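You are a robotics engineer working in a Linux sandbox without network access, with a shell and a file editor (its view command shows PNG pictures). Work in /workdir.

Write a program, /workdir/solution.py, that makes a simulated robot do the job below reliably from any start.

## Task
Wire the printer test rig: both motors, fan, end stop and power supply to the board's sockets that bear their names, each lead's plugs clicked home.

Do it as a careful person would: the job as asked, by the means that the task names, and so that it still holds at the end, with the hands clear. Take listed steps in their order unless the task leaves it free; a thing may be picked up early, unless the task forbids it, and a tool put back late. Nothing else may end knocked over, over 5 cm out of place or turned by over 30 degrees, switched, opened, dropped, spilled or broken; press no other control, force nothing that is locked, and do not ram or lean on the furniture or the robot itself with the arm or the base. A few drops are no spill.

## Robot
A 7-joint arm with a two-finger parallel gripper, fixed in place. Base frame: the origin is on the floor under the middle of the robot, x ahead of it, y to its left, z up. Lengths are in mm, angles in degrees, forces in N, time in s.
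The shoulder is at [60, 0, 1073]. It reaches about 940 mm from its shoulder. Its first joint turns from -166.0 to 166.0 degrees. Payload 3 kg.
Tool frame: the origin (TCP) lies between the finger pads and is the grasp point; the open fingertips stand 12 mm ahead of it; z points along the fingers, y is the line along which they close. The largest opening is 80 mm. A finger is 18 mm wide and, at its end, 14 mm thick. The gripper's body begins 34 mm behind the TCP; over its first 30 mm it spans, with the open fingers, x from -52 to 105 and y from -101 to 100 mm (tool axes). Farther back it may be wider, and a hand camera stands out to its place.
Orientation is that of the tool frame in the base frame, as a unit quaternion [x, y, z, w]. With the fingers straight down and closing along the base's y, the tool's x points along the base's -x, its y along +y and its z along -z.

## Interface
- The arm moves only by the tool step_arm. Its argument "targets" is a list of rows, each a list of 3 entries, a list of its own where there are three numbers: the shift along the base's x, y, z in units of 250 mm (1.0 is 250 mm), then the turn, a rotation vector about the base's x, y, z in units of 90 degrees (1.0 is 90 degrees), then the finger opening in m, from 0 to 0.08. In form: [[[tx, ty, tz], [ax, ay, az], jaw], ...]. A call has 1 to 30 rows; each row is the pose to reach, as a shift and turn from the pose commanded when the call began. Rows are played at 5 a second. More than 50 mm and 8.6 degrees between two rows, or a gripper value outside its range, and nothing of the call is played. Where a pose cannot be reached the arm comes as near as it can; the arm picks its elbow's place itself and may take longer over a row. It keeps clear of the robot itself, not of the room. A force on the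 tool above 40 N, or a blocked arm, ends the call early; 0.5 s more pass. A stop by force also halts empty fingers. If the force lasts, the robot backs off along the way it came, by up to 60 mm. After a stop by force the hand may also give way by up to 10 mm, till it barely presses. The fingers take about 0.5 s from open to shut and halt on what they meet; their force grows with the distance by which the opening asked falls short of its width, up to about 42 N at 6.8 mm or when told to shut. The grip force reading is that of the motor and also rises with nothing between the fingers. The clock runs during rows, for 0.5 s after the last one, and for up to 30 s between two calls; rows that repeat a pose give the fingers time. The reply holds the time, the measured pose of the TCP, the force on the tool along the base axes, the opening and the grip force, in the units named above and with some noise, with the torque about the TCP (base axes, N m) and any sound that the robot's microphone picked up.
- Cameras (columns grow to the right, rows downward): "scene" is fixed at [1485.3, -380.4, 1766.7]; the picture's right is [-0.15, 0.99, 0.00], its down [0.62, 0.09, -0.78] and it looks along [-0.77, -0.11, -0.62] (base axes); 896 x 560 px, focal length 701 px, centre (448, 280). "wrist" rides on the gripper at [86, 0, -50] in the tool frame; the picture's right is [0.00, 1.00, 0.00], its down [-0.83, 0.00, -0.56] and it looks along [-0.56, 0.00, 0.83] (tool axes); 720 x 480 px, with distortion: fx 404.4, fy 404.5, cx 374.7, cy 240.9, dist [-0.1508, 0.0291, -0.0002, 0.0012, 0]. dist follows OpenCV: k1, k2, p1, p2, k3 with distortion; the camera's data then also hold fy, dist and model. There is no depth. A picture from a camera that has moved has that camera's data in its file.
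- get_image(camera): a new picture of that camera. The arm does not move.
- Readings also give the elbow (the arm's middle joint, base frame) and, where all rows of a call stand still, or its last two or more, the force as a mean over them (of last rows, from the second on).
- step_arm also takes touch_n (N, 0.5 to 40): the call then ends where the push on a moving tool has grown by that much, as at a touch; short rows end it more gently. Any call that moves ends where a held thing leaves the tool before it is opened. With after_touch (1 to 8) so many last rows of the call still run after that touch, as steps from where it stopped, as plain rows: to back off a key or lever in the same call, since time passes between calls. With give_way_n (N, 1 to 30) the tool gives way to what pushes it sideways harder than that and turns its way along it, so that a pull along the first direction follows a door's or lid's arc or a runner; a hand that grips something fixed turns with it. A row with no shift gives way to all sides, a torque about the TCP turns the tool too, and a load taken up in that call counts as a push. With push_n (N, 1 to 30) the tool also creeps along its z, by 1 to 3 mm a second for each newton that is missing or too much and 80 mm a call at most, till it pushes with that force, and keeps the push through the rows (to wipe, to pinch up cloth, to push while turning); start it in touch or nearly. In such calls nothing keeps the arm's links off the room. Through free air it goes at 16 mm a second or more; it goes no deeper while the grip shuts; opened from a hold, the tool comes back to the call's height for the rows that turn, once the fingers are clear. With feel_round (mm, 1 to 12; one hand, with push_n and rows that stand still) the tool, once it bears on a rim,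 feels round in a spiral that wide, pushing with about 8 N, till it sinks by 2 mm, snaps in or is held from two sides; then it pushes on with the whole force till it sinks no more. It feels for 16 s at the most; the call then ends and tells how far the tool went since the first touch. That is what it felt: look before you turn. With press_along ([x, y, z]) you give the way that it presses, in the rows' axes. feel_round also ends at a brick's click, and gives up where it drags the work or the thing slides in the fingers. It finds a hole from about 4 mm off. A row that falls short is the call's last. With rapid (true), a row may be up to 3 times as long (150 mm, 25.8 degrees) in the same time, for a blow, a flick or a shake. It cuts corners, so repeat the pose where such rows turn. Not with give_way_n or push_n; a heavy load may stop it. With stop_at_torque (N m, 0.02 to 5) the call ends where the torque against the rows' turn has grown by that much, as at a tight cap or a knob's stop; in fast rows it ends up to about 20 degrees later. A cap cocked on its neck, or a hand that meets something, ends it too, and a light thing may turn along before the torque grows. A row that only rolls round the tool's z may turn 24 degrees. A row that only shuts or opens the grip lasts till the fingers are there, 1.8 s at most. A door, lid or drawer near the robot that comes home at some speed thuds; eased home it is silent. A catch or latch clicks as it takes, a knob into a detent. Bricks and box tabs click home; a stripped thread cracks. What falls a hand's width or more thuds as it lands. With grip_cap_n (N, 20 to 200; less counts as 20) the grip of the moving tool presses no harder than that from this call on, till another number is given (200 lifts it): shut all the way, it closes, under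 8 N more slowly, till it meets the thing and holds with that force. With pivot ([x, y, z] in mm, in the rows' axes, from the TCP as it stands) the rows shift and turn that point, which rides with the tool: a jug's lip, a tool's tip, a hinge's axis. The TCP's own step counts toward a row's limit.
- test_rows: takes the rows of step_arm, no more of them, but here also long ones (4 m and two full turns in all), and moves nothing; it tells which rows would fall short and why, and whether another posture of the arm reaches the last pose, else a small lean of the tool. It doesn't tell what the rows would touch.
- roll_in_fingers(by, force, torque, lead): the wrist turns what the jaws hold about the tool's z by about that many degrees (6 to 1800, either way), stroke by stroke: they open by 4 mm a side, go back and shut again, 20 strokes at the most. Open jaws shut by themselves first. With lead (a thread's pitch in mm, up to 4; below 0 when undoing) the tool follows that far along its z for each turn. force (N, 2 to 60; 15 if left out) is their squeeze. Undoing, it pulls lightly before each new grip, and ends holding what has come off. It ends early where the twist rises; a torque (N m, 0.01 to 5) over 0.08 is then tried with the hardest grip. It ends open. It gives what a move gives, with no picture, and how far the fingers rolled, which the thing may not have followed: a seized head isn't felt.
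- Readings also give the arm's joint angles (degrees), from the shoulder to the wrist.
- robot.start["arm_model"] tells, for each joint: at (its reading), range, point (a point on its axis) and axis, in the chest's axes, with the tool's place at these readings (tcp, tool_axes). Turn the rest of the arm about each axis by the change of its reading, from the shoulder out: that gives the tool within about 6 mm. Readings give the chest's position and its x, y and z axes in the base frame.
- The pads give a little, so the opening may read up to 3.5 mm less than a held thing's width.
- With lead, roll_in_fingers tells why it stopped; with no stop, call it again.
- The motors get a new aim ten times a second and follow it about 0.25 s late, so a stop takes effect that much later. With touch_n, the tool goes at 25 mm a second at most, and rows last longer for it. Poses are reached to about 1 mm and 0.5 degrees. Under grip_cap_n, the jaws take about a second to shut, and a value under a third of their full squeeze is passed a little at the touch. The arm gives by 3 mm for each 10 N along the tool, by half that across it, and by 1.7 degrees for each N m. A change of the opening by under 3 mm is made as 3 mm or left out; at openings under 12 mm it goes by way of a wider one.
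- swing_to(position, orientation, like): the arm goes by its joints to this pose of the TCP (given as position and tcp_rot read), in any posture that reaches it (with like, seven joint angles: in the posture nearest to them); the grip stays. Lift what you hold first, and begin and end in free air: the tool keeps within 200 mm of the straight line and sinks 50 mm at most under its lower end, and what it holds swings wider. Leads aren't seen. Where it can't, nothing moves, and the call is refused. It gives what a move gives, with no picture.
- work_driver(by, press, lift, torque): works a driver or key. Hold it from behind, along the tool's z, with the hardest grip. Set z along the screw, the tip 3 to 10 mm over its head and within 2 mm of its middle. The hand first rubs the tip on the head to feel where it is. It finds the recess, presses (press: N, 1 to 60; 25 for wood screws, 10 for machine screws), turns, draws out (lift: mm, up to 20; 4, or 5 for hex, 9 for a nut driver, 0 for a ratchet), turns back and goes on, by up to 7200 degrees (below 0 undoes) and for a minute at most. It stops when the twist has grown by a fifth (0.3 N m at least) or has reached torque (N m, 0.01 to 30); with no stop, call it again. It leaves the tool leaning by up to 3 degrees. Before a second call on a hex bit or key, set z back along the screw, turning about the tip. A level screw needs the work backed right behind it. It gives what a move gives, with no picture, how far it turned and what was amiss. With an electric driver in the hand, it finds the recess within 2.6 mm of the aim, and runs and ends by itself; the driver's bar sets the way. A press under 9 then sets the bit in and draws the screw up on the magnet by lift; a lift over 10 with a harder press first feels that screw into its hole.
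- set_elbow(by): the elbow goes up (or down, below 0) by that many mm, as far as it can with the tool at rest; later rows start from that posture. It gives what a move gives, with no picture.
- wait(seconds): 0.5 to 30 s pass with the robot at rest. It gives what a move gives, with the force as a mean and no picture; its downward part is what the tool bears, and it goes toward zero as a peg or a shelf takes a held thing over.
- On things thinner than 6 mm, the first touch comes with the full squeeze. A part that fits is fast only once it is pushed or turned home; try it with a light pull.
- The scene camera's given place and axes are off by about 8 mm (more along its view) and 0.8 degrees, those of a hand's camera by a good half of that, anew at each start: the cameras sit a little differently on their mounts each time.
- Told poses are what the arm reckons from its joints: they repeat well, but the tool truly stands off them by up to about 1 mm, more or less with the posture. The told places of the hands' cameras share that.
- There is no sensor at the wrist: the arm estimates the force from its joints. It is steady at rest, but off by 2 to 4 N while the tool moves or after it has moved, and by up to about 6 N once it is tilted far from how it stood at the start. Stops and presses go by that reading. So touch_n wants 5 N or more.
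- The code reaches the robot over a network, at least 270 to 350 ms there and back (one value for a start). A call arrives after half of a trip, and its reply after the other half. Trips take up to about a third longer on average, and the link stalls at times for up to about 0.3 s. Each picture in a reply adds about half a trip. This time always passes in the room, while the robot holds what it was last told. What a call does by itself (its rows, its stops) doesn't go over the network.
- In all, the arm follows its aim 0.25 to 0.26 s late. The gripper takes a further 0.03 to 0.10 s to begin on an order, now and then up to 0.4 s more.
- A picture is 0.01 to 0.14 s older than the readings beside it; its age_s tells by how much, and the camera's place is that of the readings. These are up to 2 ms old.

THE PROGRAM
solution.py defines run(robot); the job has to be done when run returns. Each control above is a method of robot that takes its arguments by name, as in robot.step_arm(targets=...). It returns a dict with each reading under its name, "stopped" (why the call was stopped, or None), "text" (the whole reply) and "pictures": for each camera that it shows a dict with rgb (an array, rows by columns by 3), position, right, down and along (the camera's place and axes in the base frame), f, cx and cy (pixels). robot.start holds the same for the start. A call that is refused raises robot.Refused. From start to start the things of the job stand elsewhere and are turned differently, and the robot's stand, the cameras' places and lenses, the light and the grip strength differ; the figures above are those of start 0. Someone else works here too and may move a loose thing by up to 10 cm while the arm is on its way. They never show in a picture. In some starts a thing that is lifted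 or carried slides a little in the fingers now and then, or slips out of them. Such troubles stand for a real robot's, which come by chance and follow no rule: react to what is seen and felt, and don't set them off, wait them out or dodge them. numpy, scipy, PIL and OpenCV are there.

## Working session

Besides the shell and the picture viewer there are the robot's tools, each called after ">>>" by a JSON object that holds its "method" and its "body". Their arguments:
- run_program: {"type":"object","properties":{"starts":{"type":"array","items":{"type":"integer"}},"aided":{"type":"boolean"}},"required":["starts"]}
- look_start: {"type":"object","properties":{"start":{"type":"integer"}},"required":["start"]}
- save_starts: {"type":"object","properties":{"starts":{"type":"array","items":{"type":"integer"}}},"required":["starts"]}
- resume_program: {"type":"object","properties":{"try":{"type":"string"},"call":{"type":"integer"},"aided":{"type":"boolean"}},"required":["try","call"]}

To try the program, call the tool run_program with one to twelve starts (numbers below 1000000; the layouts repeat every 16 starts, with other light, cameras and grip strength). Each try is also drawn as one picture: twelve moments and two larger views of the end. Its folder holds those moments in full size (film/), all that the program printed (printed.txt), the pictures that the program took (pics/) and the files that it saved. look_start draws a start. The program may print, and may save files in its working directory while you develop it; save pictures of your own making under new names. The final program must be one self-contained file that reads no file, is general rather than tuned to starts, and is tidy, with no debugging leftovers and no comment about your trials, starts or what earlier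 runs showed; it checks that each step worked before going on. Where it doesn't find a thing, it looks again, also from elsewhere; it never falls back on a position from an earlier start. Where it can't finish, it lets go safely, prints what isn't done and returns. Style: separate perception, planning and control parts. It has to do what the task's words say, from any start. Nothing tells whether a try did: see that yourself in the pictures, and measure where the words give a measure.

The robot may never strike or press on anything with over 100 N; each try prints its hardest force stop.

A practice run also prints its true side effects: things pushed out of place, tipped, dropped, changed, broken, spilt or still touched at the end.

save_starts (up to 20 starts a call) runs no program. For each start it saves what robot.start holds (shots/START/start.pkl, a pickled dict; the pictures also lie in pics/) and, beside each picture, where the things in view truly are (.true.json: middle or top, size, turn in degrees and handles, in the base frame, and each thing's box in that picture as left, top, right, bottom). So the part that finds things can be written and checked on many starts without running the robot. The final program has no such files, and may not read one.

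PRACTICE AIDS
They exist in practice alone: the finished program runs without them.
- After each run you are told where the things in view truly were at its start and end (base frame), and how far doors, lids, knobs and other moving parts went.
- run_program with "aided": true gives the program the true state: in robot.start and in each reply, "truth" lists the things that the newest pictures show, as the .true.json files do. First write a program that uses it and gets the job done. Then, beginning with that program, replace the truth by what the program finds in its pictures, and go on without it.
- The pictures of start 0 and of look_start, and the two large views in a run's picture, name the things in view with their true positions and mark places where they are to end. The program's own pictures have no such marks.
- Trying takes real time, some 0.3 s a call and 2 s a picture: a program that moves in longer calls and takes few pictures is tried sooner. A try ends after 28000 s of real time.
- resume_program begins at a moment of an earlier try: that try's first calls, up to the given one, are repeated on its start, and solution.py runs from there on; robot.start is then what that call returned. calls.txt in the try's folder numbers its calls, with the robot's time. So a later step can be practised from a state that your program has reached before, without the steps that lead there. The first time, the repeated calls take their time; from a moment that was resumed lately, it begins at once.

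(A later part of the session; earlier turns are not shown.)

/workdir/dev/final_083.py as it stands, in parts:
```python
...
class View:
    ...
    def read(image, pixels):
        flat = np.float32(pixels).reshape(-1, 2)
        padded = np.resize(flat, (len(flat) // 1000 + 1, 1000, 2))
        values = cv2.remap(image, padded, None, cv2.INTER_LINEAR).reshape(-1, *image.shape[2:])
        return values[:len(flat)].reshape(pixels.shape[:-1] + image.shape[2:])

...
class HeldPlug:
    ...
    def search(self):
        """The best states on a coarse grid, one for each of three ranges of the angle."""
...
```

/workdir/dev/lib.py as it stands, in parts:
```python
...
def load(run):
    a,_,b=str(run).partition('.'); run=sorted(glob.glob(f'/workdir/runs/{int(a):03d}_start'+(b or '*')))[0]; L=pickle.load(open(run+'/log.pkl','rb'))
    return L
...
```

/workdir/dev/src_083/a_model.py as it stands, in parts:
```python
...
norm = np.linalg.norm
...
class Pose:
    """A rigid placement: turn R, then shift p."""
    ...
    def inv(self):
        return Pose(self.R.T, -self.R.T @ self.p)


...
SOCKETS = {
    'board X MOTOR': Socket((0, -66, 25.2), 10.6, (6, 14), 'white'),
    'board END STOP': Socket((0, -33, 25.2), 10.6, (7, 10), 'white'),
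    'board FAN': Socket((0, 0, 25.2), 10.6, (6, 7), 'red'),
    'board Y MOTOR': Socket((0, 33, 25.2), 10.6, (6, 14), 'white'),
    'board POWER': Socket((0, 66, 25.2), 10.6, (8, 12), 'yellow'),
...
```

>>> {"method": "run_program", "body": {"starts": [477,1010,1011,1012,1013,1014,1015,1016,1017,1018,1019,1020]}}

```text
start 477: the program ran to its end; ended at 1077 s after 578 calls; force stops 0; side effects: none; picture: runs/083_start477/film.png
truly, at the start (base frame, mm): green motor lead middle [748.0, 412.0, 883.0]; green plug middle [671.0, 410.0, 885.0], turned -70.0 degrees; green plug middle [687.0, 365.0, 885.0], turned -70.0 degrees; red fan lead middle [776.0, 268.0, 883.0]; red plug middle [703.0, 293.0, 885.0], turned -91.0 degrees; red plug middle [703.0, 245.0, 885.0], turned -91.0 degrees; yellow power lead middle [635.0, -220.0, 883.0]; yellow plug middle [564.0, -192.0, 885.0], turned -94.0 degrees; yellow plug middle [561.0, -240.0, 885.0], turned -94.0 degrees; white switch lead middle [658.0, -323.0, 883.0]; white plug middle [604.0, -308.0, 885.0], turned -118.0 degrees; white plug middle [582.0, -351.0, 885.0], turned -118.0 degrees; blue motor lead middle [717.0, -401.0, 883.0]; blue plug middle [665.0, -345.0, 886.0], turned -119.0 degrees; blue plug middle [642.0, -387.0, 885.0], turned -119.0 degrees
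truly, at the end (base frame, mm): green motor lead middle [682.0, 42.0, 946.0]; green plug middle [696.0, 7.0, 950.0], turned -90.0 degrees; green plug middle [613.0, 78.0, 915.0], turned -90.0 degrees; red fan lead middle [666.0, 5.0, 954.0]; red plug middle [676.0, -59.0, 914.0], turned -90.0 degrees; red plug middle [613.0, 45.0, 915.0], turned -90.0 degrees; yellow power lead middle [603.0, 143.0, 963.0]; yellow plug middle [613.0, 111.0, 915.0], turned -89.0 degrees; yellow plug middle [631.0, 178.0, 940.0], turned 91.0 degrees; white switch lead middle [646.0, -15.0, 955.0]; white plug middle [613.0, 12.0, 915.0], turned -90.0 degrees; white plug middle [613.0, -83.0, 914.0], turned -89.0 degrees; blue motor lead middle [675.0, 29.0, 964.0]; blue plug middle [613.0, -21.0, 915.0], turned -89.0 degrees; blue plug middle [696.0, 87.0, 950.0], turned -91.0 degrees; frame corner screw middle [820.0, -78.0, 902.0], turned to 0.0 degrees (shut 0.0, open 1440.0)
truly, parts that move: frame corner screw turns from 0 (shut) to 1440 (open) degrees: 0 at the start, 0 to 0 on the way, 0 at the end
All ten plugs have clicked home.

start 1010: the program ran to its end; ended at 1047 s after 546 calls; force stops 0; side effects: none; picture: runs/083_start1010/film.png
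truly, at the start (base frame, mm): green motor lead middle [703.0, 289.0, 883.0]; green plug middle [645.0, 339.0, 885.0], turned -113.0 degrees; green plug middle [626.0, 295.0, 885.0], turned -113.0 degrees; red fan lead middle [780.0, 237.0, 883.0]; red plug middle [714.0, 276.0, 886.0], turned -103.0 degrees; red plug middle [704.0, 229.0, 885.0], turned -102.0 degrees; yellow power lead middle [755.0, -280.0, 884.0]; yellow plug middle [686.0, -241.0, 885.0], turned -104.0 degrees; yellow plug middle [681.0, -293.0, 886.0], turned -101.0 degrees; white switch lead middle [718.0, -339.0, 883.0]; white plug middle [641.0, -335.0, 885.0], turned -76.0 degrees; white plug middle [653.0, -381.0, 885.0], turned -76.0 degrees; blue motor lead middle [729.0, -425.0, 883.0]; blue plug middle [652.0, -421.0, 885.0], turned -75.0 degrees; blue plug middle [665.0, -467.0, 885.0], turned -75.0 degrees
truly, at the end (base frame, mm): green motor lead middle [681.0, -5.0, 945.0]; green plug middle [696.0, -43.0, 949.0], turned -90.0 degrees; green plug middle [613.0, 28.0, 915.0], turned -90.0 degrees; red fan lead middle [665.0, -44.0, 957.0]; red plug middle [677.0, -109.0, 914.0], turned -90.0 degrees; red plug middle [613.0, -5.0, 915.0], turned -91.0 degrees; yellow power lead middle [606.0, 92.0, 974.0]; yellow plug middle [613.0, 61.0, 915.0], turned -90.0 degrees; yellow plug middle [632.0, 128.0, 940.0], turned 90.0 degrees; white switch lead middle [637.0, -72.0, 934.0]; white plug middle [614.0, -38.0, 915.0], turned -90.0 degrees; white plug middle [612.0, -133.0, 914.0], turned 90.0 degrees; blue motor lead middle [666.0, -24.0, 962.0]; blue plug middle [696.0, 37.0, 950.0], turned -91.0 degrees; blue plug middle [613.0, -71.0, 915.0], turned 90.0 degrees; frame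 corner screw middle [820.0, -128.0, 902.0], turned to 0.0 degrees (shut 0.0, open 1440.0)
truly, parts that move: frame corner screw turns from 0 (shut) to 1440 (open) degrees: 0 at the start, 0 to 0 on the way, 0 at the end
All ten plugs have clicked home.

start 1011: the program ran to its end; ended at 1107 s after 569 calls; force stops 0; side effects: none; picture: runs/083_start1011/film.png
truly, at the start (base frame, mm): green motor lead middle [831.0, 220.0, 883.0]; green plug middle [758.0, 245.0, 885.0], turned -91.0 degrees; green plug middle [757.0, 197.0, 885.0], turned -91.0 degrees; red fan lead middle [721.0, 156.0, 883.0]; red plug middle [646.0, 174.0, 885.0], turned -85.0 degrees; red plug middle [650.0, 126.0, 885.0], turned -85.0 degrees; yellow power lead middle [747.0, -349.0, 883.0]; yellow plug middle [675.0, -318.0, 885.0], turned -97.0 degrees; yellow plug middle [673.0, -366.0, 885.0], turned -96.0 degrees; white switch lead middle [805.0, -394.0, 884.0]; white plug middle [728.0, -386.0, 886.0], turned -78.0 degrees; white plug middle [738.0, -434.0, 885.0], turned -76.0 degrees; blue motor lead middle [689.0, -555.0, 883.0]; blue plug middle [616.0, -533.0, 885.0], turned -89.0 degrees; blue plug middle [617.0, -581.0, 885.0], turned -89.0 degrees
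truly, at the end (base frame, mm): green motor lead middle [725.0, -106.0, 957.0]; green plug middle [663.0, -72.0, 915.0], turned -90.0 degrees; green plug middle [746.0, -143.0, 950.0], turned 90.0 degrees; red fan lead middle [716.0, -144.0, 956.0]; red plug middle [726.0, -209.0, 914.0], turned -90.0 degrees; red plug middle [663.0, -105.0, 915.0], turned -91.0 degrees; yellow power lead middle [662.0, -7.0, 978.0]; yellow plug middle [663.0, -39.0, 915.0], turned -90.0 degrees; yellow plug middle [684.0, 28.0, 940.0], turned 90.0 degrees; white switch lead middle [686.0, -192.0, 977.0]; white plug middle [661.0, -138.0, 915.0], turned -90.0 degrees; white plug middle [663.0, -233.0, 914.0], turned -90.0 degrees; blue motor lead middle [717.0, -123.0, 959.0]; blue plug middle [746.0, -63.0, 950.0], turned -91.0 degrees; blue plug middle [664.0, -172.0, 915.0], turned 90.0 degrees; frame corner screw middle [870.0, -228.0, 902.0], turned to 0.0 degrees (shut 0.0, open 1440.0)
truly, parts that move: frame corner screw turns from 0 (shut) to 1440 (open) degrees: 0 at the start, 0 to 0 on the way, 0 at the end
All ten plugs have clicked home.

start 1012: the program ran to its end; ended at 1001 s after 558 calls; force stops 0; side effects: none; picture: runs/083_start1012/film.png
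truly, at the start (base frame, mm): green motor lead middle [614.0, 295.0, 883.0]; green plug middle [559.0, 349.0, 885.0], turned -117.0 degrees; green plug middle [538.0, 307.0, 885.0], turned -117.0 degrees; red fan lead middle [613.0, 216.0, 883.0]; red plug middle [547.0, 255.0, 885.0], turned -103.0 degrees; red plug middle [536.0, 208.0, 885.0], turned -103.0 degrees; yellow power lead middle [556.0, -276.0, 883.0]; yellow plug middle [481.0, -259.0, 885.0], turned -85.0 degrees; yellow plug middle [485.0, -306.0, 885.0], turned -85.0 degrees; white switch lead middle [629.0, -308.0, 883.0]; white plug middle [553.0, -319.0, 885.0], turned -64.0 degrees; white plug middle [573.0, -362.0, 885.0], turned -64.0 degrees; blue motor lead middle [630.0, -462.0, 883.0]; blue plug middle [570.0, -415.0, 885.0], turned -110.0 degrees; blue plug middle [553.0, -460.0, 885.0], turned -110.0 degrees; frame corner screw middle [720.0, -128.0, 902.0], turned to 0.0 degrees (shut 0.0, open 1440.0)
truly, at the end (base frame, mm): green motor lead middle [580.0, 1.0, 951.0]; green plug middle [596.0, -43.0, 950.0], turned -90.0 degrees; green plug middle [513.0, 28.0, 915.0], turned -91.0 degrees; red fan lead middle [568.0, -43.0, 951.0]; red plug middle [575.0, -109.0, 914.0], turned -90.0 degrees; red plug middle [514.0, -5.0, 915.0], turned -91.0 degrees; yellow power lead middle [511.0, 91.0, 977.0]; yellow plug middle [513.0, 61.0, 915.0], turned -90.0 degrees; yellow plug middle [534.0, 128.0, 940.0], turned 90.0 degrees; white switch lead middle [546.0, -98.0, 965.0]; white plug middle [514.0, -38.0, 915.0], turned -90.0 degrees; white plug middle [511.0, -133.0, 914.0], turned -90.0 degrees; blue motor lead middle [564.0, -19.0, 953.0]; blue plug middle [596.0, 37.0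, 950.0], turned -91.0 degrees; blue plug middle [513.0, -72.0, 915.0], turned 90.0 degrees; frame corner screw middle [720.0, -128.0, 902.0], turned to 0.0 degrees (shut 0.0, open 1440.0)
truly, parts that move: frame corner screw turns from 0 (shut) to 1440 (open) degrees: 0 at the start, 0 to 0 on the way, 0 at the end
All ten plugs have clicked home.

start 1013: the program ran to its end; ended at 1201 s after 638 calls; force stops 0; side effects: none; picture: runs/083_start1013/film.png
truly, at the start (base frame, mm): green motor lead middle [585.0, 229.0, 883.0]; green plug middle [513.0, 255.0, 885.0], turned -92.0 degrees; green plug middle [511.0, 207.0, 885.0], turned -92.0 degrees; red fan lead middle [559.0, 139.0, 883.0]; red plug middle [489.0, 170.0, 885.0], turned -95.0 degrees; red plug middle [484.0, 122.0, 885.0], turned -95.0 degrees; yellow power lead middle [543.0, -319.0, 883.0]; yellow plug middle [468.0, -337.0, 885.0], turned -58.0 degrees; yellow plug middle [494.0, -378.0, 885.0], turned -58.0 degrees; white switch lead middle [655.0, -448.0, 883.0]; white plug middle [604.0, -391.0, 885.0], turned -120.0 degrees; white plug middle [580.0, -432.0, 885.0], turned -120.0 degrees; blue motor lead middle [698.0, -512.0, 883.0]; blue plug middle [621.0, -525.0, 885.0], turned -64.0 degrees; blue plug middle [642.0, -560.0, 885.0], turned -68.0 degrees
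truly, at the end (base frame, mm): green motor lead middle [583.0, -99.0, 952.0]; green plug middle [596.0, -143.0, 950.0], turned -90.0 degrees; green plug middle [514.0, -73.0, 915.0], turned -90.0 degrees; red fan lead middle [566.0, -142.0, 949.0]; red plug middle [576.0, -209.0, 914.0], turned -90.0 degrees; red plug middle [513.0, -105.0, 915.0], turned -90.0 degrees; yellow power lead middle [505.0, -8.0, 973.0]; yellow plug middle [513.0, -39.0, 915.0], turned -90.0 degrees; yellow plug middle [532.0, 28.0, 940.0], turned 90.0 degrees; white switch lead middle [525.0, -196.0, 982.0]; white plug middle [513.0, -138.0, 915.0], turned -90.0 degrees; white plug middle [512.0, -236.0, 915.0], turned -90.0 degrees; blue motor lead middle [567.0, -118.0, 966.0]; blue plug middle [513.0, -171.0, 915.0], turned -90.0 degrees; blue plug middle [596.0, -63.0, 950.0], turned -90.0 degrees; frame corner screw middle [720.0, -228.0, 902.0], turned to 0.0 degrees (shut 0.0, open 1440.0)
truly, parts that move: frame corner screw turns from 0 (shut) to 1440 (open) degrees: 0 at the start, 0 to 0 on the way, 0 at the end
X motor lead: no plug can be gripped where it lies
All ten plugs have clicked home.

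start 1014: the program ran to its end; ended at 1085 s after 588 calls; force stops 0; side effects: none; picture: runs/083_start1014/film.png
truly, at the start (base frame, mm): green motor lead middle [641.0, 248.0, 883.0]; green plug middle [568.0, 272.0, 885.0], turned -90.0 degrees; green plug middle [568.0, 224.0, 885.0], turned -90.0 degrees; red fan lead middle [795.0, 140.0, 882.0]; red plug middle [727.0, 163.0, 885.0], turned -86.0 degrees; red plug middle [731.0, 115.0, 885.0], turned -86.0 degrees; yellow power lead middle [789.0, -379.0, 883.0]; yellow plug middle [733.0, -326.0, 885.0], turned -115.0 degrees; yellow plug middle [712.0, -370.0, 885.0], turned -115.0 degrees; white switch lead middle [679.0, -442.0, 883.0]; white plug middle [604.0, -427.0, 885.0], turned -83.0 degrees; white plug middle [609.0, -475.0, 885.0], turned -83.0 degrees; blue motor lead middle [753.0, -484.0, 883.0]; blue plug middle [676.0, -488.0, 885.0], turned -68.0 degrees; blue plug middle [694.0, -533.0, 885.0], turned -69.0 degrees
truly, at the end (base frame, mm): green motor lead middle [682.0, -105.0, 946.0]; green plug middle [696.0, -143.0, 949.0], turned -90.0 degrees; green plug middle [613.0, -73.0, 915.0], turned -91.0 degrees; red fan lead middle [670.0, -166.0, 943.0]; red plug middle [675.0, -209.0, 914.0], turned -90.0 degrees; red plug middle [613.0, -105.0, 915.0], turned -91.0 degrees; yellow power lead middle [610.0, -16.0, 978.0]; yellow plug middle [614.0, -39.0, 915.0], turned -90.0 degrees; yellow plug middle [632.0, 28.0, 940.0], turned 90.0 degrees; white switch lead middle [645.0, -192.0, 947.0]; white plug middle [614.0, -138.0, 915.0], turned -90.0 degrees; white plug middle [613.0, -233.0, 914.0], turned -91.0 degrees; blue motor lead middle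 [668.0, -122.0, 956.0]; blue plug middle [696.0, -63.0, 950.0], turned -91.0 degrees; blue plug middle [614.0, -171.0, 915.0], turned 90.0 degrees; frame corner screw middle [820.0, -228.0, 902.0], turned to 0.0 degrees (shut 0.0, open 1440.0)
truly, parts that move: frame corner screw turns from 0 (shut) to 1440 (open) degrees: 0 at the start, 0 to 0 on the way, 0 at the end
All ten plugs have clicked home.

start 1015: the program ran to its end; ended at 1075 s after 589 calls; force stops 0; side effects: none; picture: runs/083_start1015/film.png
truly, at the start (base frame, mm): green motor lead middle [778.0, 259.0, 883.0]; green plug middle [723.0, 311.0, 885.0], turned -116.0 degrees; green plug middle [702.0, 268.0, 885.0], turned -116.0 degrees; red fan lead middle [654.0, 221.0, 883.0]; red plug middle [583.0, 251.0, 885.0], turned -95.0 degrees; red plug middle [580.0, 203.0, 885.0], turned -95.0 degrees; yellow power lead middle [749.0, -300.0, 883.0]; yellow plug middle [673.0, -292.0, 885.0], turned -78.0 degrees; yellow plug middle [683.0, -339.0, 885.0], turned -78.0 degrees; white switch lead middle [660.0, -448.0, 883.0]; white plug middle [597.0, -405.0, 885.0], turned -108.0 degrees; white plug middle [584.0, -450.0, 885.0], turned -105.0 degrees; blue motor lead middle [686.0, -512.0, 883.0]; blue plug middle [612.0, -509.0, 885.0], turned -74.0 degrees; blue plug middle [619.0, -547.0, 885.0], turned -78.0 degrees
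truly, at the end (base frame, mm): green motor lead middle [680.0, -53.0, 948.0]; green plug middle [695.0, -93.0, 950.0], turned -90.0 degrees; green plug middle [613.0, -22.0, 915.0], turned -91.0 degrees; red fan lead middle [668.0, -94.0, 948.0]; red plug middle [677.0, -159.0, 914.0], turned -90.0 degrees; red plug middle [613.0, -54.0, 915.0], turned -91.0 degrees; yellow power lead middle [604.0, 40.0, 971.0]; yellow plug middle [614.0, 11.0, 915.0], turned -90.0 degrees; yellow plug middle [631.0, 78.0, 940.0], turned 90.0 degrees; white switch lead middle [636.0, -126.0, 939.0]; white plug middle [613.0, -88.0, 915.0], turned -89.0 degrees; white plug middle [612.0, -184.0, 914.0], turned 90.0 degrees; blue motor lead middle [665.0, -69.0, 952.0]; blue plug middle [695.0, -13.0, 950.0], turned -91.0 degrees; blue plug middle [613.0, -120.0, 915.0], turned 90.0 degrees; frame corner screw middle [820.0, -178.0, 902.0], turned to 0.0 degrees (shut 0.0, open 1440.0)
truly, parts that move: frame corner screw turns from 0 (shut) to 1440 (open) degrees: 0 at the start, 0 to 0 on the way, 0 at the end; spares case latch slides from 0 (shut) to 26 (open) mm: 0 at the start, 0 to 0 on the way, 0 at the end
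All ten plugs have clicked home.

start 1016: the program ran to its end; ended at 1004 s after 526 calls; force stops 0; side effects: none; picture: runs/083_start1016/film.png
truly, at the start (base frame, mm): green motor lead middle [737.0, 262.0, 883.0]; green plug middle [664.0, 238.0, 885.0], turned -54.0 degrees; green plug middle [692.0, 199.0, 885.0], turned -54.0 degrees; red fan lead middle [653.0, 131.0, 883.0]; red plug middle [587.0, 169.0, 885.0], turned -102.0 degrees; red plug middle [577.0, 123.0, 885.0], turned -102.0 degrees; yellow power lead middle [637.0, -337.0, 883.0]; yellow plug middle [562.0, -318.0, 885.0], turned -87.0 degrees; yellow plug middle [565.0, -366.0, 885.0], turned -87.0 degrees; white switch lead middle [591.0, -422.0, 883.0]; white plug middle [515.0, -415.0, 885.0], turned -77.0 degrees; white plug middle [526.0, -462.0, 885.0], turned -77.0 degrees; blue motor lead middle [639.0, -550.0, 883.0]; blue plug middle [571.0, -515.0, 885.0], turned -99.0 degrees; blue plug middle [563.0, -563.0, 885.0], turned -99.0 degrees; frame corner screw middle [770.0, -228.0, 902.0], turned to 0.0 degrees (shut 0.0, open 1440.0)
truly, at the end (base frame, mm): green motor lead middle [631.0, -104.0, 947.0]; green plug middle [646.0, -143.0, 950.0], turned -90.0 degrees; green plug middle [563.0, -73.0, 915.0], turned -90.0 degrees; red fan lead middle [617.0, -143.0, 952.0]; red plug middle [626.0, -209.0, 914.0], turned -90.0 degrees; red plug middle [564.0, -105.0, 915.0], turned -91.0 degrees; yellow power lead middle [559.0, -7.0, 976.0]; yellow plug middle [564.0, -39.0, 915.0], turned -90.0 degrees; yellow plug middle [583.0, 28.0, 940.0], turned 90.0 degrees; white switch lead middle [599.0, -197.0, 961.0]; white plug middle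 [564.0, -138.0, 915.0], turned -90.0 degrees; white plug middle [561.0, -233.0, 914.0], turned -90.0 degrees; blue motor lead middle [617.0, -122.0, 953.0]; blue plug middle [646.0, -64.0, 950.0], turned -90.0 degrees; blue plug middle [563.0, -172.0, 915.0], turned 89.0 degrees; frame corner screw middle [770.0, -228.0, 902.0], turned to 0.0 degrees (shut 0.0, open 1440.0)
truly, parts that move: frame corner screw turns from 0 (shut) to 1440 (open) degrees: 0 at the start, 0 to 0 on the way, 0 at the end
All ten plugs have clicked home.

start 1017: the program ran to its end; ended at 1043 s after 546 calls; force stops 0; side effects: none; picture: runs/083_start1017/film.png
truly, at the start (base frame, mm): green motor lead middle [709.0, 219.0, 883.0]; green plug middle [633.0, 229.0, 885.0], turned -80.0 degrees; green plug middle [642.0, 182.0, 885.0], turned -80.0 degrees; red fan lead middle [626.0, 108.0, 883.0]; red plug middle [570.0, 160.0, 885.0], turned -115.0 degrees; red plug middle [550.0, 116.0, 885.0], turned -115.0 degrees; yellow power lead middle [603.0, -334.0, 883.0]; yellow plug middle [526.0, -332.0, 885.0], turned -74.0 degrees; yellow plug middle [539.0, -378.0, 885.0], turned -74.0 degrees; white switch lead middle [696.0, -405.0, 883.0]; white plug middle [620.0, -392.0, 885.0], turned -82.0 degrees; white plug middle [627.0, -440.0, 885.0], turned -82.0 degrees; blue motor lead middle [725.0, -535.0, 883.0]; blue plug middle [659.0, -497.0, 885.0], turned -102.0 degrees; blue plug middle [649.0, -544.0, 885.0], turned -102.0 degrees; wire brush middle [790.0, 140.0, 900.0], turned -87.0 degrees
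truly, at the end (base frame, mm): green motor lead middle [628.0, -95.0, 956.0]; green plug middle [645.0, -143.0, 950.0], turned -89.0 degrees; green plug middle [563.0, -72.0, 915.0], turned -91.0 degrees; red fan lead middle [617.0, -143.0, 954.0]; red plug middle [627.0, -209.0, 914.0], turned -90.0 degrees; red plug middle [563.0, -105.0, 915.0], turned -91.0 degrees; yellow power lead middle [557.0, -10.0, 978.0]; yellow plug middle [563.0, -39.0, 915.0], turned -90.0 degrees; yellow plug middle [583.0, 28.0, 940.0], turned 90.0 degrees; white switch lead middle [592.0, -194.0, 973.0]; white plug middle [563.0, -138.0, 915.0], turned -90.0 degrees; white plug middle [563.0, -233.0, 914.0], turned -90.0 degrees; blue motor lead middle [613.0, -122.0, 957.0]; blue plug middle [646.0, -63.0, 950.0], turned -91.0 degrees; blue plug middle [563.0, -171.0, 915.0], turned 90.0 degrees; frame corner screw middle [770.0, -228.0, 902.0], turned to 0.0 degrees (shut 0.0, open 1440.0)
truly, parts that move: frame corner screw turns from 0 (shut) to 1440 (open) degrees: 0 at the start, 0 to 0 on the way, 0 at the end
All ten plugs have clicked home.

start 1018: the program ran to its end; ended at 1215 s after 651 calls; force stops 1, the hardest at 40 N; side effects: none; picture: runs/083_start1018/film.png
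truly, at the start (base frame, mm): green motor lead middle [788.0, 383.0, 883.0]; green plug middle [728.0, 431.0, 885.0], turned -111.0 degrees; green plug middle [711.0, 387.0, 885.0], turned -111.0 degrees; red fan lead middle [684.0, 357.0, 883.0]; red plug middle [613.0, 390.0, 885.0], turned -91.0 degrees; red plug middle [612.0, 342.0, 885.0], turned -91.0 degrees; yellow power lead middle [838.0, -138.0, 883.0]; yellow plug middle [763.0, -118.0, 885.0], turned -86.0 degrees; yellow plug middle [767.0, -165.0, 885.0], turned -86.0 degrees; white switch lead middle [734.0, -273.0, 883.0]; white plug middle [683.0, -212.0, 885.0], turned -125.0 degrees; white plug middle [662.0, -255.0, 885.0], turned -124.0 degrees; blue motor lead middle [801.0, -321.0, 883.0]; blue plug middle [726.0, -329.0, 886.0], turned -65.0 degrees; blue plug middle [744.0, -374.0, 885.0], turned -62.0 degrees
truly, at the end (base frame, mm): green motor lead middle [727.0, 125.0, 951.0]; green plug middle [746.0, 58.0, 950.0], turned 90.0 degrees; green plug middle [663.0, 127.0, 915.0], turned -91.0 degrees; red fan lead middle [703.0, 49.0, 954.0]; red plug middle [664.0, 95.0, 915.0], turned -90.0 degrees; red plug middle [726.0, -9.0, 914.0], turned 91.0 degrees; yellow power lead middle [652.0, 192.0, 969.0]; yellow plug middle [663.0, 161.0, 915.0], turned -90.0 degrees; yellow plug middle [681.0, 228.0, 940.0], turned 90.0 degrees; white switch lead middle [678.0, 22.0, 980.0]; white plug middle [663.0, 62.0, 915.0], turned -90.0 degrees; white plug middle [662.0, -32.0, 914.0], turned -90.0 degrees; blue motor lead middle [715.0, 74.0, 966.0]; blue plug middle [746.0, 137.0, 950.0], turned -90.0 degrees; blue plug middle [663.0, 28.0, 915.0], turned 91.0 degrees; frame corner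 screw middle [870.0, -28.0, 902.0], turned to 0.0 degrees (shut 0.0, open 1440.0)
truly, parts that move: frame corner screw turns from 0 (shut) to 1440 (open) degrees: 0 at the start, 0 to 0 on the way, 0 at the end
Y motor lead: stopped in row 2: the force on the tool passed its limit at 40 N (the readings are from after the stop); the commanded pose is now the measured one
fan lead: the plug has slid in the fingers
fan lead: the plug has slid in the fingers
fan lead: something is in the way of the fingers
All ten plugs have clicked home.

start 1019: the program ran to its end; ended at 1211 s after 642 calls; force stops 0; side effects: none; picture: runs/083_start1019/film.png
truly, at the start (base frame, mm): green motor lead middle [764.0, 354.0, 883.0]; green plug middle [704.0, 402.0, 885.0], turned -111.0 degrees; green plug middle [687.0, 358.0, 885.0], turned -111.0 degrees; red fan lead middle [697.0, 300.0, 883.0]; red plug middle [622.0, 314.0, 885.0], turned -82.0 degrees; red plug middle [629.0, 266.0, 885.0], turned -82.0 degrees; yellow power lead middle [681.0, -181.0, 883.0]; yellow plug middle [607.0, -160.0, 885.0], turned -88.0 degrees; yellow plug middle [609.0, -208.0, 885.0], turned -88.0 degrees; white switch lead middle [693.0, -256.0, 883.0]; white plug middle [617.0, -267.0, 885.0], turned -63.0 degrees; white plug middle [639.0, -310.0, 885.0], turned -63.0 degrees; blue motor lead middle [759.0, -401.0, 883.0]; blue plug middle [694.0, -361.0, 885.0], turned -104.0 degrees; blue plug middle [683.0, -407.0, 885.0], turned -104.0 degrees; frame corner screw middle [820.0, -78.0, 902.0], turned to 0.0 degrees (shut 0.0, open 1440.0)
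truly, at the end (base frame, mm): green motor lead middle [683.0, 42.0, 946.0]; green plug middle [696.0, 7.0, 950.0], turned -90.0 degrees; green plug middle [614.0, 77.0, 915.0], turned -90.0 degrees; red fan lead middle [650.0, -5.0, 945.0]; red plug middle [614.0, 45.0, 915.0], turned 90.0 degrees; red plug middle [675.0, -59.0, 914.0], turned -89.0 degrees; yellow power lead middle [607.0, 142.0, 975.0]; yellow plug middle [612.0, 111.0, 915.0], turned -90.0 degrees; yellow plug middle [633.0, 178.0, 940.0], turned 90.0 degrees; white switch lead middle [652.0, -49.0, 961.0]; white plug middle [614.0, 12.0, 916.0], turned -90.0 degrees; white plug middle [612.0, -83.0, 914.0], turned -90.0 degrees; blue motor lead middle [668.0, 31.0, 958.0]; blue plug middle [695.0, 88.0, 950.0], turned -91.0 degrees; blue plug middle [614.0, -22.0, 915.0], turned 90.0 degrees; frame corner screw middle [820.0, -78.0, 902.0], turned to 0.0 degrees (shut 0.0, open 1440.0)
truly, parts that move: frame corner screw turns from 0 (shut) to 1440 (open) degrees: 0 at the start, 0 to 0 on the way, 0 at the end
fan lead: the plug can not be stood up as it is held
fan lead: the plug can not be stood up as it is held
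fan lead: the plug can not be stood up as it is held
All ten plugs have clicked home.

start 1020: the program ran to its end; ended at 1049 s after 551 calls; force stops 0; side effects: none; picture: runs/083_start1020/film.png
truly, at the start (base frame, mm): green motor lead middle [592.0, 453.0, 883.0]; green plug middle [517.0, 468.0, 885.0], turned -84.0 degrees; green plug middle [522.0, 421.0, 885.0], turned -84.0 degrees; red fan lead middle [670.0, 309.0, 883.0]; red plug middle [616.0, 364.0, 885.0], turned -118.0 degrees; red plug middle [594.0, 321.0, 885.0], turned -118.0 degrees; yellow power lead middle [607.0, -143.0, 883.0]; yellow plug middle [540.0, -106.0, 885.0], turned -101.0 degrees; yellow plug middle [531.0, -153.0, 885.0], turned -101.0 degrees; white switch lead middle [748.0, -223.0, 883.0]; white plug middle [672.0, -210.0, 885.0], turned -82.0 degrees; white plug middle [679.0, -257.0, 885.0], turned -82.0 degrees; blue motor lead middle [750.0, -308.0, 883.0]; blue plug middle [674.0, -300.0, 885.0], turned -78.0 degrees; blue plug middle [684.0, -347.0, 885.0], turned -78.0 degrees
truly, at the end (base frame, mm): green motor lead middle [631.0, 100.0, 949.0]; green plug middle [646.0, 57.0, 950.0], turned -89.0 degrees; green plug middle [563.0, 128.0, 915.0], turned -90.0 degrees; red fan lead middle [615.0, 56.0, 957.0]; red plug middle [627.0, -9.0, 914.0], turned -90.0 degrees; red plug middle [563.0, 95.0, 915.0], turned -91.0 degrees; yellow power lead middle [555.0, 226.0, 957.0]; yellow plug middle [583.0, 228.0, 940.0], turned 90.0 degrees; yellow plug middle [563.0, 161.0, 915.0], turned -90.0 degrees; white switch lead middle [587.0, 28.0, 939.0]; white plug middle [563.0, 62.0, 915.0], turned -90.0 degrees; white plug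 middle [562.0, -33.0, 914.0], turned 90.0 degrees; blue motor lead middle [615.0, 76.0, 962.0]; blue plug middle [646.0, 137.0, 950.0], turned -90.0 degrees; blue plug middle [563.0, 29.0, 915.0], turned 91.0 degrees; frame corner screw middle [770.0, -28.0, 902.0], turned to 0.0 degrees (shut 0.0, open 1440.0)
truly, parts that move: frame corner screw turns from 0 (shut) to 1440 (open) degrees: 0 at the start, 0 to 0 on the way, 0 at the end
All ten plugs have clicked home.
```

```bash
cd /workdir; ls runs/083_start1013 runs/083_start1013/film; ls runs/083_start1013/pics | tail -8; ls runs/083_start1019/pics | tail -6; grep -c snap runs/083_start1013/calls.txt; tail -12 runs/083_start1013/calls.txt | cut -c1-200; cat dev/pics.py
```

```text
runs/083_start1013:
calls.txt
film
film.png
pics
printed.txt
solution.py

runs/083_start1013/film:
00_0s.png
01_48s.png
02_92s.png
03_131s.png
04_188s.png
05_269s.png
06_419s.png
07_582s.png
08_763s.png
09_894s.png
10_1047s.png
11_1201s.png
674_wrist.json
674_wrist.png
690_wrist.json
690_wrist.png
692_wrist.json
692_wrist.png
694_wrist.json
694_wrist.png
695_wrist.json
695_wrist.png
697_wrist.json
697_wrist.png
699_wrist.json
699_wrist.png
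0
627 1187.1 s step_arm
628 1188.1 s step_arm
629 1189.6 s step_arm
630 1191.1 s step_arm
631 1192.6 s step_arm
632 1194.6 s step_arm
633 1194.9 s get_image
634 1196.3 s step_arm
635 1196.7 s get_image
636 1198.8 s step_arm
637 1199.2 s get_image
638 1200.9 s step_arm
# pics.py RUNDIR cols scale call...
import sys,cv2,numpy as np,glob
d=sys.argv[1]; cols=int(sys.argv[2]); sc=float(sys.argv[3]); ims=[]
fs=sorted(glob.glob(f'/workdir/runs/{d}/pics/*wrist.png'),key=lambda f:int(f.split('/')[-1].split('_')[0]))
for a in sys.argv[4:]:
    f=fs[int(a)]; im=cv2.resize(cv2.imread(f),None,fx=sc,fy=sc,interpolation=cv2.INTER_AREA); cv2.putText(im,a+' '+f.split('/')[-1],(3,14),0,.5,(0,255,255)); ims.append(im)
while len(ims)%cols: ims.append(ims[0]*0)
cv2.imwrite('/workdir/v/a.png',np.vstack([np.hstack(ims[i:i+cols]) for i in range(0,len(ims),cols)]))
```

```bash
cd /workdir; python3 - <<'EOF'
import cv2,numpy as np,glob
rows=[]
for d in ('083_start1013','083_start1019','083_start1017'):
    fs=sorted(glob.glob(f'runs/{d}/pics/*wrist.png'),key=lambda f:int(f.split('/')[-1].split('_')[0]))[-3:]
    rows.append(np.hstack([cv2.resize(cv2.imread(f)[90:350,120:560],None,fx=1.2,fy=1.2,interpolation=cv2.INTER_CUBIC) for f in fs]))
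cv2.imwrite('v/a.png',np.vstack(rows))
EOF
```

```text
(no output)
```

View /workdir/v/a.png

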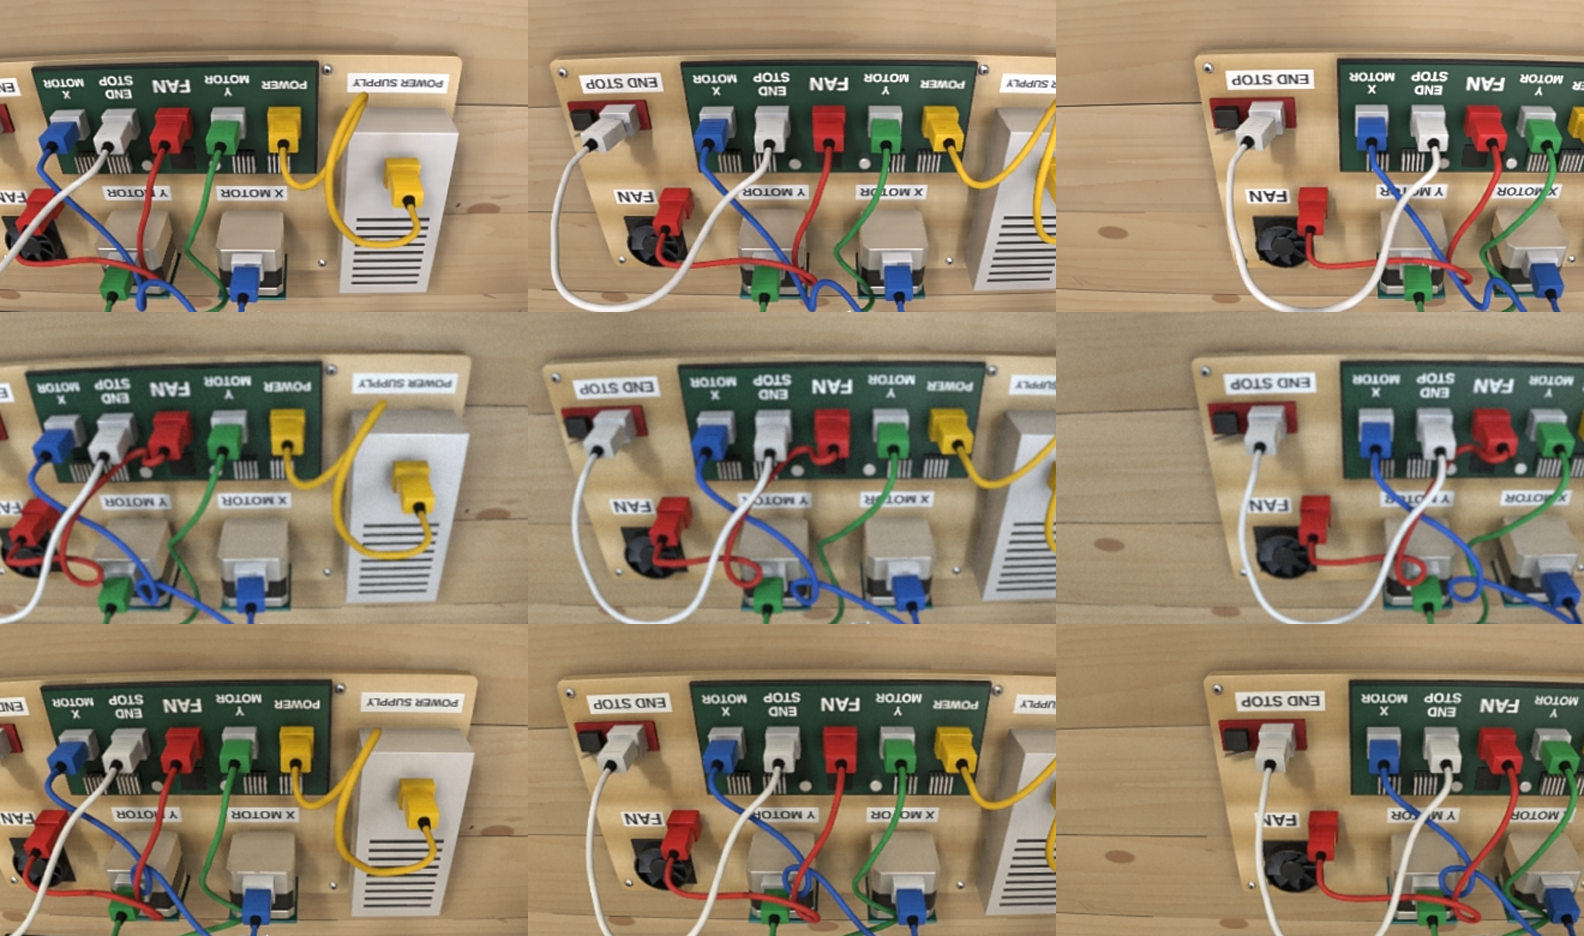

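```bash
cd /workdir; cat > /tmp/lean.py <<'EOF'
import pickle,glob,sys,numpy as np
exec(open('/workdir/dev/final_083.py').read())
np.set_printoptions(precision=1,suppress=True,linewidth=200)
rows=[]
for d in sorted(glob.glob('/workdir/runs/082_*')+glob.glob('/workdir/runs/078_*')+glob.glob('/workdir/runs/07[0-7]_*')):
    try: L=pickle.load(open(d+'/log.pkl','rb'))
    except Exception: continue
    e=L[-1]
    if len(e['plugged'])<10 or not e['truth']: continue
    F=Pose(*e['frame'])
    for t in e['truth']:
        if t['name'].endswith('plug'):
            c=F.inv(np.array(t['centre']))
            n=min(SOCKETS,key=lambda n:norm(c-SOCKETS[n].top))
            rows.append((t['tilt'],d[-12:],n,c-SOCKETS[n].top,t['centre'][2]))
print(len(rows)); print(np.percentile([r[0] for r in rows],[10,50,75,90,97,100]))
for r in sorted(rows,key=lambda r:-r[0])[:14]: print(r)
import collections
by=collections.defaultdict(list)
for r in rows: by[r[2]].append(r[4])
for n,v in by.items(): print(n,np.percentile(v,[0,50,90,100]))
print([t for t in e['truth'] if t['name'].endswith('plug')][0])
EOF
python3 /tmp/lean.py; grep -n "SOCKETS = " -B8 -A16 src/a_model.py; grep -n "snap\|pop" src/d_ctrl.py
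```

```text
550
[ 0.  2.  3.  5.  6. 10.]
(10, '077_start442', 'POWER SUPPLY', array([ 1. ,  0.2, 11.2]), 941.0)
(9, '076_start440', 'END STOP', array([ 0.9,  0.3, 11.5]), 915.0)
(8, '070_start403', 'END STOP', array([ 1.5, -0.8,  9.9]), 915.0)
(8, '077_start443', 'END STOP', array([ 1.5,  0.5, 10.4]), 914.0)
(8, '078_start465', 'END STOP', array([ 2.7,  0.2, 10.1]), 914.0)
(7, '077_start449', 'board END STOP', array([ 1.5, -1.7, 10.8]), 916.0)
(7, '078_start444', 'board END STOP', array([ 1.5, -0.7, 10.6]), 916.0)
(7, '078_start472', 'board END STOP', array([ 2.2,  1.1, 11. ]), 916.0)
(7, '078_start472', 'END STOP', array([ 1.8,  0.1, 10.2]), 914.0)
(7, '082_start479', 'POWER SUPPLY', array([0.5, 0.7, 9.7]), 940.0)
(6, '070_start403', 'board END STOP', array([ 1.1, -0.8,  8.7]), 915.0)
(6, '076_start430', 'board X MOTOR', array([ 0.2, -4.1, 10.5]), 915.0)
(6, '076_start431', 'board FAN', array([ 1.7, -0.1, 11.1]), 916.0)
(6, '076_start432', 'FAN', array([ 0.4,  1. , 10.9]), 915.0)
board Y MOTOR [914. 915. 915. 915.]
Y MOTOR [949. 950. 950. 951.]
FAN [914. 914. 914. 915.]
board FAN [915. 915. 915. 916.]
board POWER [914. 915. 915. 916.]
POWER SUPPLY [939. 940. 940. 941.]
board END STOP [915. 915. 915. 916.]
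END STOP [914. 914. 914. 915.]
X MOTOR [950. 950. 950. 951.]
board X MOTOR [915. 915. 915. 915.]
{'name': 'green plug', 'centre': [524.0, -343.0, 915.0], 'size': [16.0, 11.0, 33.0], 'yaw': -135.0, 'tilt': 0, 'foot_top_z': [898.0, 931.0]}
100-
101-# ======================================================================================================
102-# What the things are like
103-# ======================================================================================================
104-
105-Socket = namedtuple('Socket', 'top height mouth colour')
106-Lead = namedtuple('Lead', 'name colour nose board device')
107-
108:SOCKETS = {
109-    'board X MOTOR': Socket((0, -66, 25.2), 10.6, (6, 14), 'white'),
110-    'board END STOP': Socket((0, -33, 25.2), 10.6, (7, 10), 'white'),
111-    'board FAN': Socket((0, 0, 25.2), 10.6, (6, 7), 'red'),
112-    'board Y MOTOR': Socket((0, 33, 25.2), 10.6, (6, 14), 'white'),
113-    'board POWER': Socket((0, 66, 25.2), 10.6, (8, 12), 'yellow'),
114-    'END STOP': Socket((-0.8, -128, 24), 13, (7, 10), 'white'),
115-    'FAN': Socket((63.2, -104, 24), 15, (6, 7), 'red'),
116-    'Y MOTOR': Socket((83, -38, 60), 9, (6, 14), 'white'),
117-    'X MOTOR': Socket((83, 42, 60), 9, (6, 14), 'white'),
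118-    'POWER SUPPLY': Socket((19.2, 133, 50), 9, (8, 12), 'yellow'),
119-}
120-# In the order of the task; the Y motor comes first, as the X motor's cord bows over its socket.
121-LEADS = [
122-    Lead('Y motor lead', 'green', (13, 5), 'board Y MOTOR', 'Y MOTOR'),
123-    Lead('X motor lead', 'blue', (13, 5), 'board X MOTOR', 'X MOTOR'),
124-    Lead('fan lead', 'red', (6, 5), 'board FAN', 'FAN'),
53:        self.sounds.update(re.findall('snap|pop', str(reply.get('heard', ''))))
```

```bash
cd /workdir; python3 dev/pics.py 083_start1013 4 0.55 -24 -22 -21 -20 -19 -18 -17 -16 -15 -14 -13 -12; cat runs/083_start1013/printed.txt; cat src/d_ctrl.py
```

```text
X motor lead: no plug can be gripped where it lies
All ten plugs have clicked home.


# ======================================================================================================
# Control
# ======================================================================================================

class Arm:
    """Moves the hand through poses that are given in the working frame."""

    def __init__(self, robot):
        self.robot = robot
        self.reply = robot.start
        self.frame = Pose()
        self.jaw = min(80.0, self.reply['width'])
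        self.aim = self.pose
        self.sounds = Counter()
        self.hitch = None                       # why the last move ended early

    @property
    def pose(self):
        told = Pose(Rotation.from_quat(self.reply['tcp_rot']).as_matrix(), self.reply['position'])
        return self.frame.inv @ told

    @property
    def width(self):
        return self.reply['width']

    @property
    def grips(self):
        return self.width > 8 and self.width - self.jaw > 0.5 and self.reply['grip_force'] > 5

    @property
    def pinches(self):
        """Whether the shut fingers hold something as thin as a cord."""
        return self.jaw == 0 and 1.2 < self.width <= 8

    @property
    def force(self):
        return self.frame.R.T @ np.asarray(self.reply.get('mean force', self.reply['ft_force']), float)

    def work_in(self, frame):
        self.aim = frame.inv @ self.frame @ self.aim
        self.frame = frame

    def row(self, pose):
        shift = self.frame.R @ (pose.p - self.aim.p) / 250
        swing = self.frame.R @ turn_vector(pose.R @ self.aim.R.T) / 90
        return [shift.tolist(), swing.tolist(), self.jaw / 1000]

    def note(self, reply):
        """Takes in the reply to a move; tells whether the move came to its end."""
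        self.reply = reply
        self.sounds.update(re.findall('snap|pop', str(reply.get('heard', ''))))
        self.hitch = reply['stopped'] or ('a pose is out of reach' if 'out of reach' in reply['text'] else None)
        if self.hitch:
            self.aim = self.pose
        return not self.hitch

    def follow(self, poses, jaw=None, rest=0, **options):
        """Plays the poses as rows; tells whether they were all reached without a stop."""
        if jaw is not None:
            self.jaw = float(np.clip(jaw, 0, 80))
        poses = list(poses) or [self.aim]
        poses += poses[-1:] * rest
        while poses:
            n = 1
            while n < min(30, len(poses)) and norm(turn_vector(poses[n].R @ self.aim.R.T)) < 165:
                n += 1
            try:
                reply = self.robot.step_arm(targets=[self.row(pose) for pose in poses[:n]], **options)
            except self.robot.Refused as refusal:
                self.hitch = str(refusal)
                return False
            if not self.note(reply):
                return False
            self.aim, poses = poses[n - 1], poses[n:]
        return True

    def change_posture(self, joints):
        """Keeps the hand's pose and takes the posture that is nearest to those joint angles, if there is a way."""
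        try:
            self.note(self.robot.swing_to(position=list(self.reply['position']), orientation=list(self.reply['tcp_rot']),
                                          like=[float(angle) for angle in joints]))
        except self.robot.Refused:
            pass
        self.aim = self.pose

    def picture(self, camera='wrist'):
        return self.robot.get_image(camera=camera)['pictures'][camera]
```

View /workdir/v/a.png

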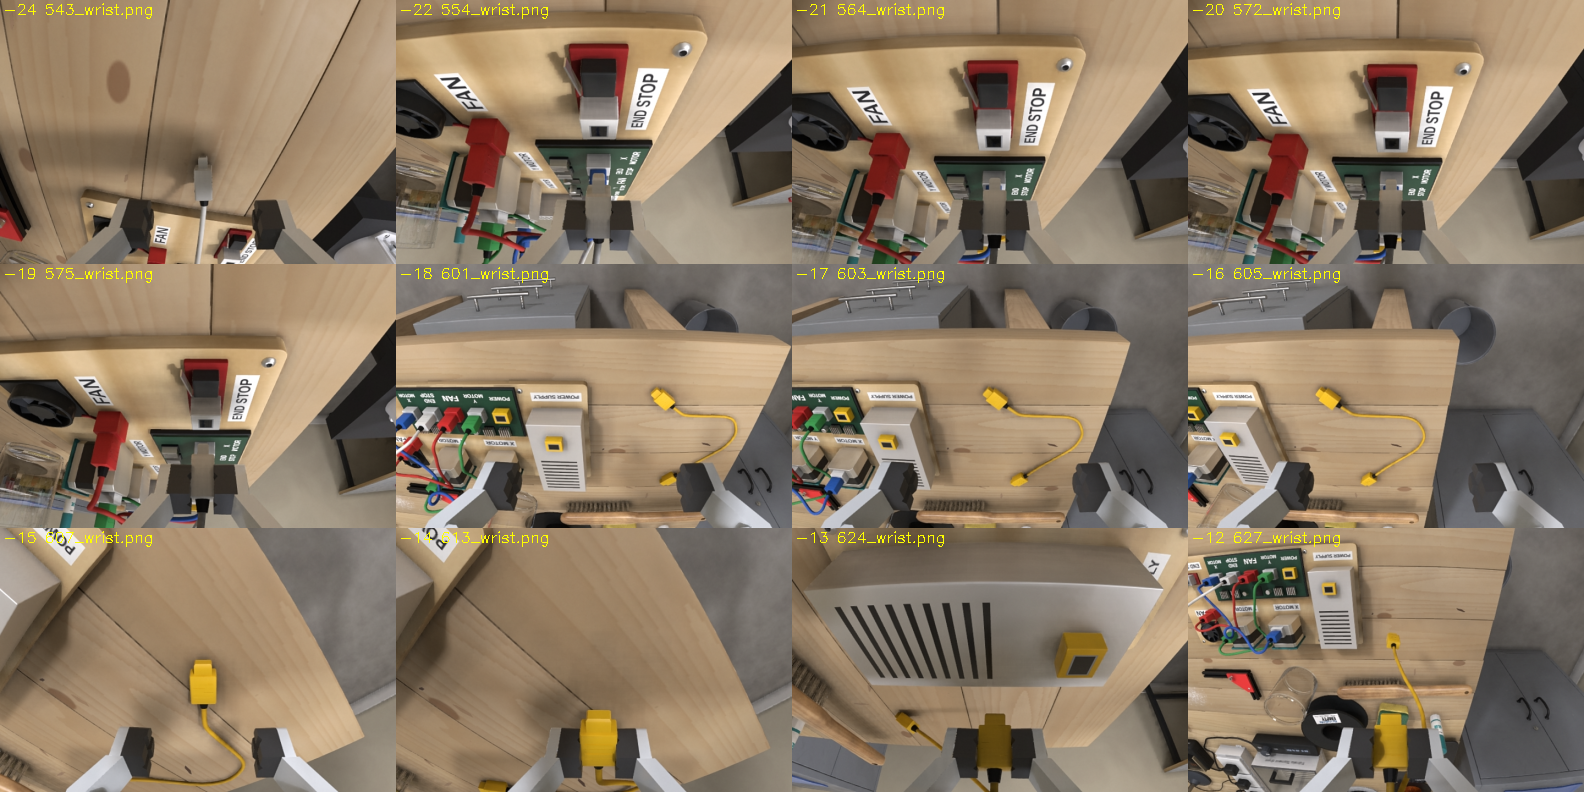

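```bash
cd /workdir; cat > /tmp/lean2.py <<'EOF'
import pickle,glob,sys,numpy as np
exec(open('/workdir/dev/final_083.py').read())
np.set_printoptions(precision=1,suppress=True,linewidth=200)
for d,n in (('077_start442','POWER SUPPLY'),('076_start440','END STOP'),('070_start403','END STOP'),('077_start443','END STOP'),('078_start465','END STOP'),('077_start449','board END STOP'),('078_start472','board END STOP'),('082_start479','POWER SUPPLY')):
    L=pickle.load(open('/workdir/runs/'+d+'/log.pkl','rb')); out=[]
    for i,e in enumerate(L):
        if n in e['plugged'] and e['truth']:
            F=Pose(*e['frame'])
            for t in e['truth']:
                if t['name'].endswith('plug') and norm(F.inv(np.array(t['centre']))-SOCKETS[n].top-Z*10)<8: out.append(f"{t['tilt']}@{t['yaw']:.0f}")
    print(d,n,*out)
    txt=open('/workdir/runs/'+d+'/printed.txt').read().split('\n')
    ks=[k for k,l in enumerate(txt) if re.search(r'\] insert \w+ '+n+'$',l)]
    for l in txt[ks[-1]:ks[-1]+6]: print('      ',l[:190])
EOF
python3 /tmp/lean2.py
```

```text
077_start442 POWER SUPPLY 10@90 10@90 10@90 10@90
       [508|992] insert yellow POWER SUPPLY
          #97 held [-0.5  9.4] 30 sc 0.65 w 15 exp [-0.9  9.7] 30 true [-1.   9.9] [29, 31]
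          mouth [0.3 0.1 0. ]
          probes [6.4, 7.6, 7.1] -> [0. 0.] hand [ 0.1 30.  -0.4]
          push 6.8/9 6.5/11 6.3/13 6.3/13 6.1/15 4.3/13 4.3/14 3.8/13 3.8/15 1.1/11 1.1/11 True grip 29.8
       [530|1036] check yellow 
076_start440 END STOP 9@-90 9@-90 9@-90 9@-90 9@-90 9@-90 9@-90 9@-90 9@-90 9@-90 9@-90 9@-90 9@-90 9@-90 9@-90 9@-90 9@-90 9@-90 9@-90 9@-90 9@-90 9@-90 9@-90 9@-90 9@-90 9@-90 9@-90 9@-90 9@-90 9@-90 9@-90 9@-90 9@-90 9@-90 9@-90 9@-90
       [770|1499] insert white END STOP
          #158 held [-5.5  5.4] 4 sc 0.66 w 15 exp [-5.6  5.4] 9 true [-7.1  5.9] [10, 8]
          mouth [0.2 0.1 0. ]
          probes [6.5, 6.6, 6.4, 8.0] -> [0. 0.] hand [-0.1  4.4 -0.1]
          push 6.6/7 6.5/13 6.4/15 6.3/15 5.2/13 5.1/15 4.1/13 4.0/15 1.7/12 1.7/12 True grip 32.2
       [792|1541] pick yellow board POWER
070_start403 END STOP 8@90 8@90 8@90 8@90 8@90 8@90 8@90 8@90 8@90 8@90 8@90 8@90 8@90 8@90 8@90 8@90 8@90 8@90 8@90 8@90 8@90 8@90 8@90 8@90 8@90 8@90 8@90 8@90 8@90 8@90 8@90 8@90 8@90 8@90 8@90 8@90 8@90 8@90 8@90 8@90 8@90 8@90 8@90 8@90 8@90 8@90 8@90 8@90 8@90 8@90 8@90Traceback (most recent call last):
  File "/tmp/lean2.py", line 14, in <module>
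    for l in txt[ks[-1]:ks[-1]+6]: print('      ',l[:190])
                 ~~^^^^
IndexError: list index out of range
```

```bash
cd /workdir; cat runs/083_start1018/printed.txt | cut -c1-120; grep -n -v -E "step_arm$|get_image$" runs/083_start1018/calls.txt | head; ls runs/083_start1018/pics | grep wrist.png | head -30 | tr '\n' ' '; python3 dev/pics.py 083_start1018 4 0.55 7 8 9 10 11 12 13 14 15 16 17 18 19 20 21 22
```

```text
Y motor lead: stopped in row 2: the force on the tool passed its limit at 40 N (the readings are from after the stop); t
fan lead: the plug has slid in the fingers
fan lead: the plug has slid in the fingers
fan lead: something is in the way of the fingers
All ten plugs have clicked home.
000_wrist.png 003_wrist.png 005_wrist.png 008_wrist.png 010_wrist.png 013_wrist.png 016_wrist.png 018_wrist.png 020_wrist.png 023_wrist.png 029_wrist.png 047_wrist.png 050_wrist.png 052_wrist.png 054_wrist.png 057_wrist.png 063_wrist.png 067_wrist.png 085_wrist.png 089_wrist.png 094_wrist.png 113_wrist.png 115_wrist.png 118_wrist.png 122_wrist.png 127_wrist.png 141_wrist.png 146_wrist.png 168_wrist.png 171_wrist.png 
```

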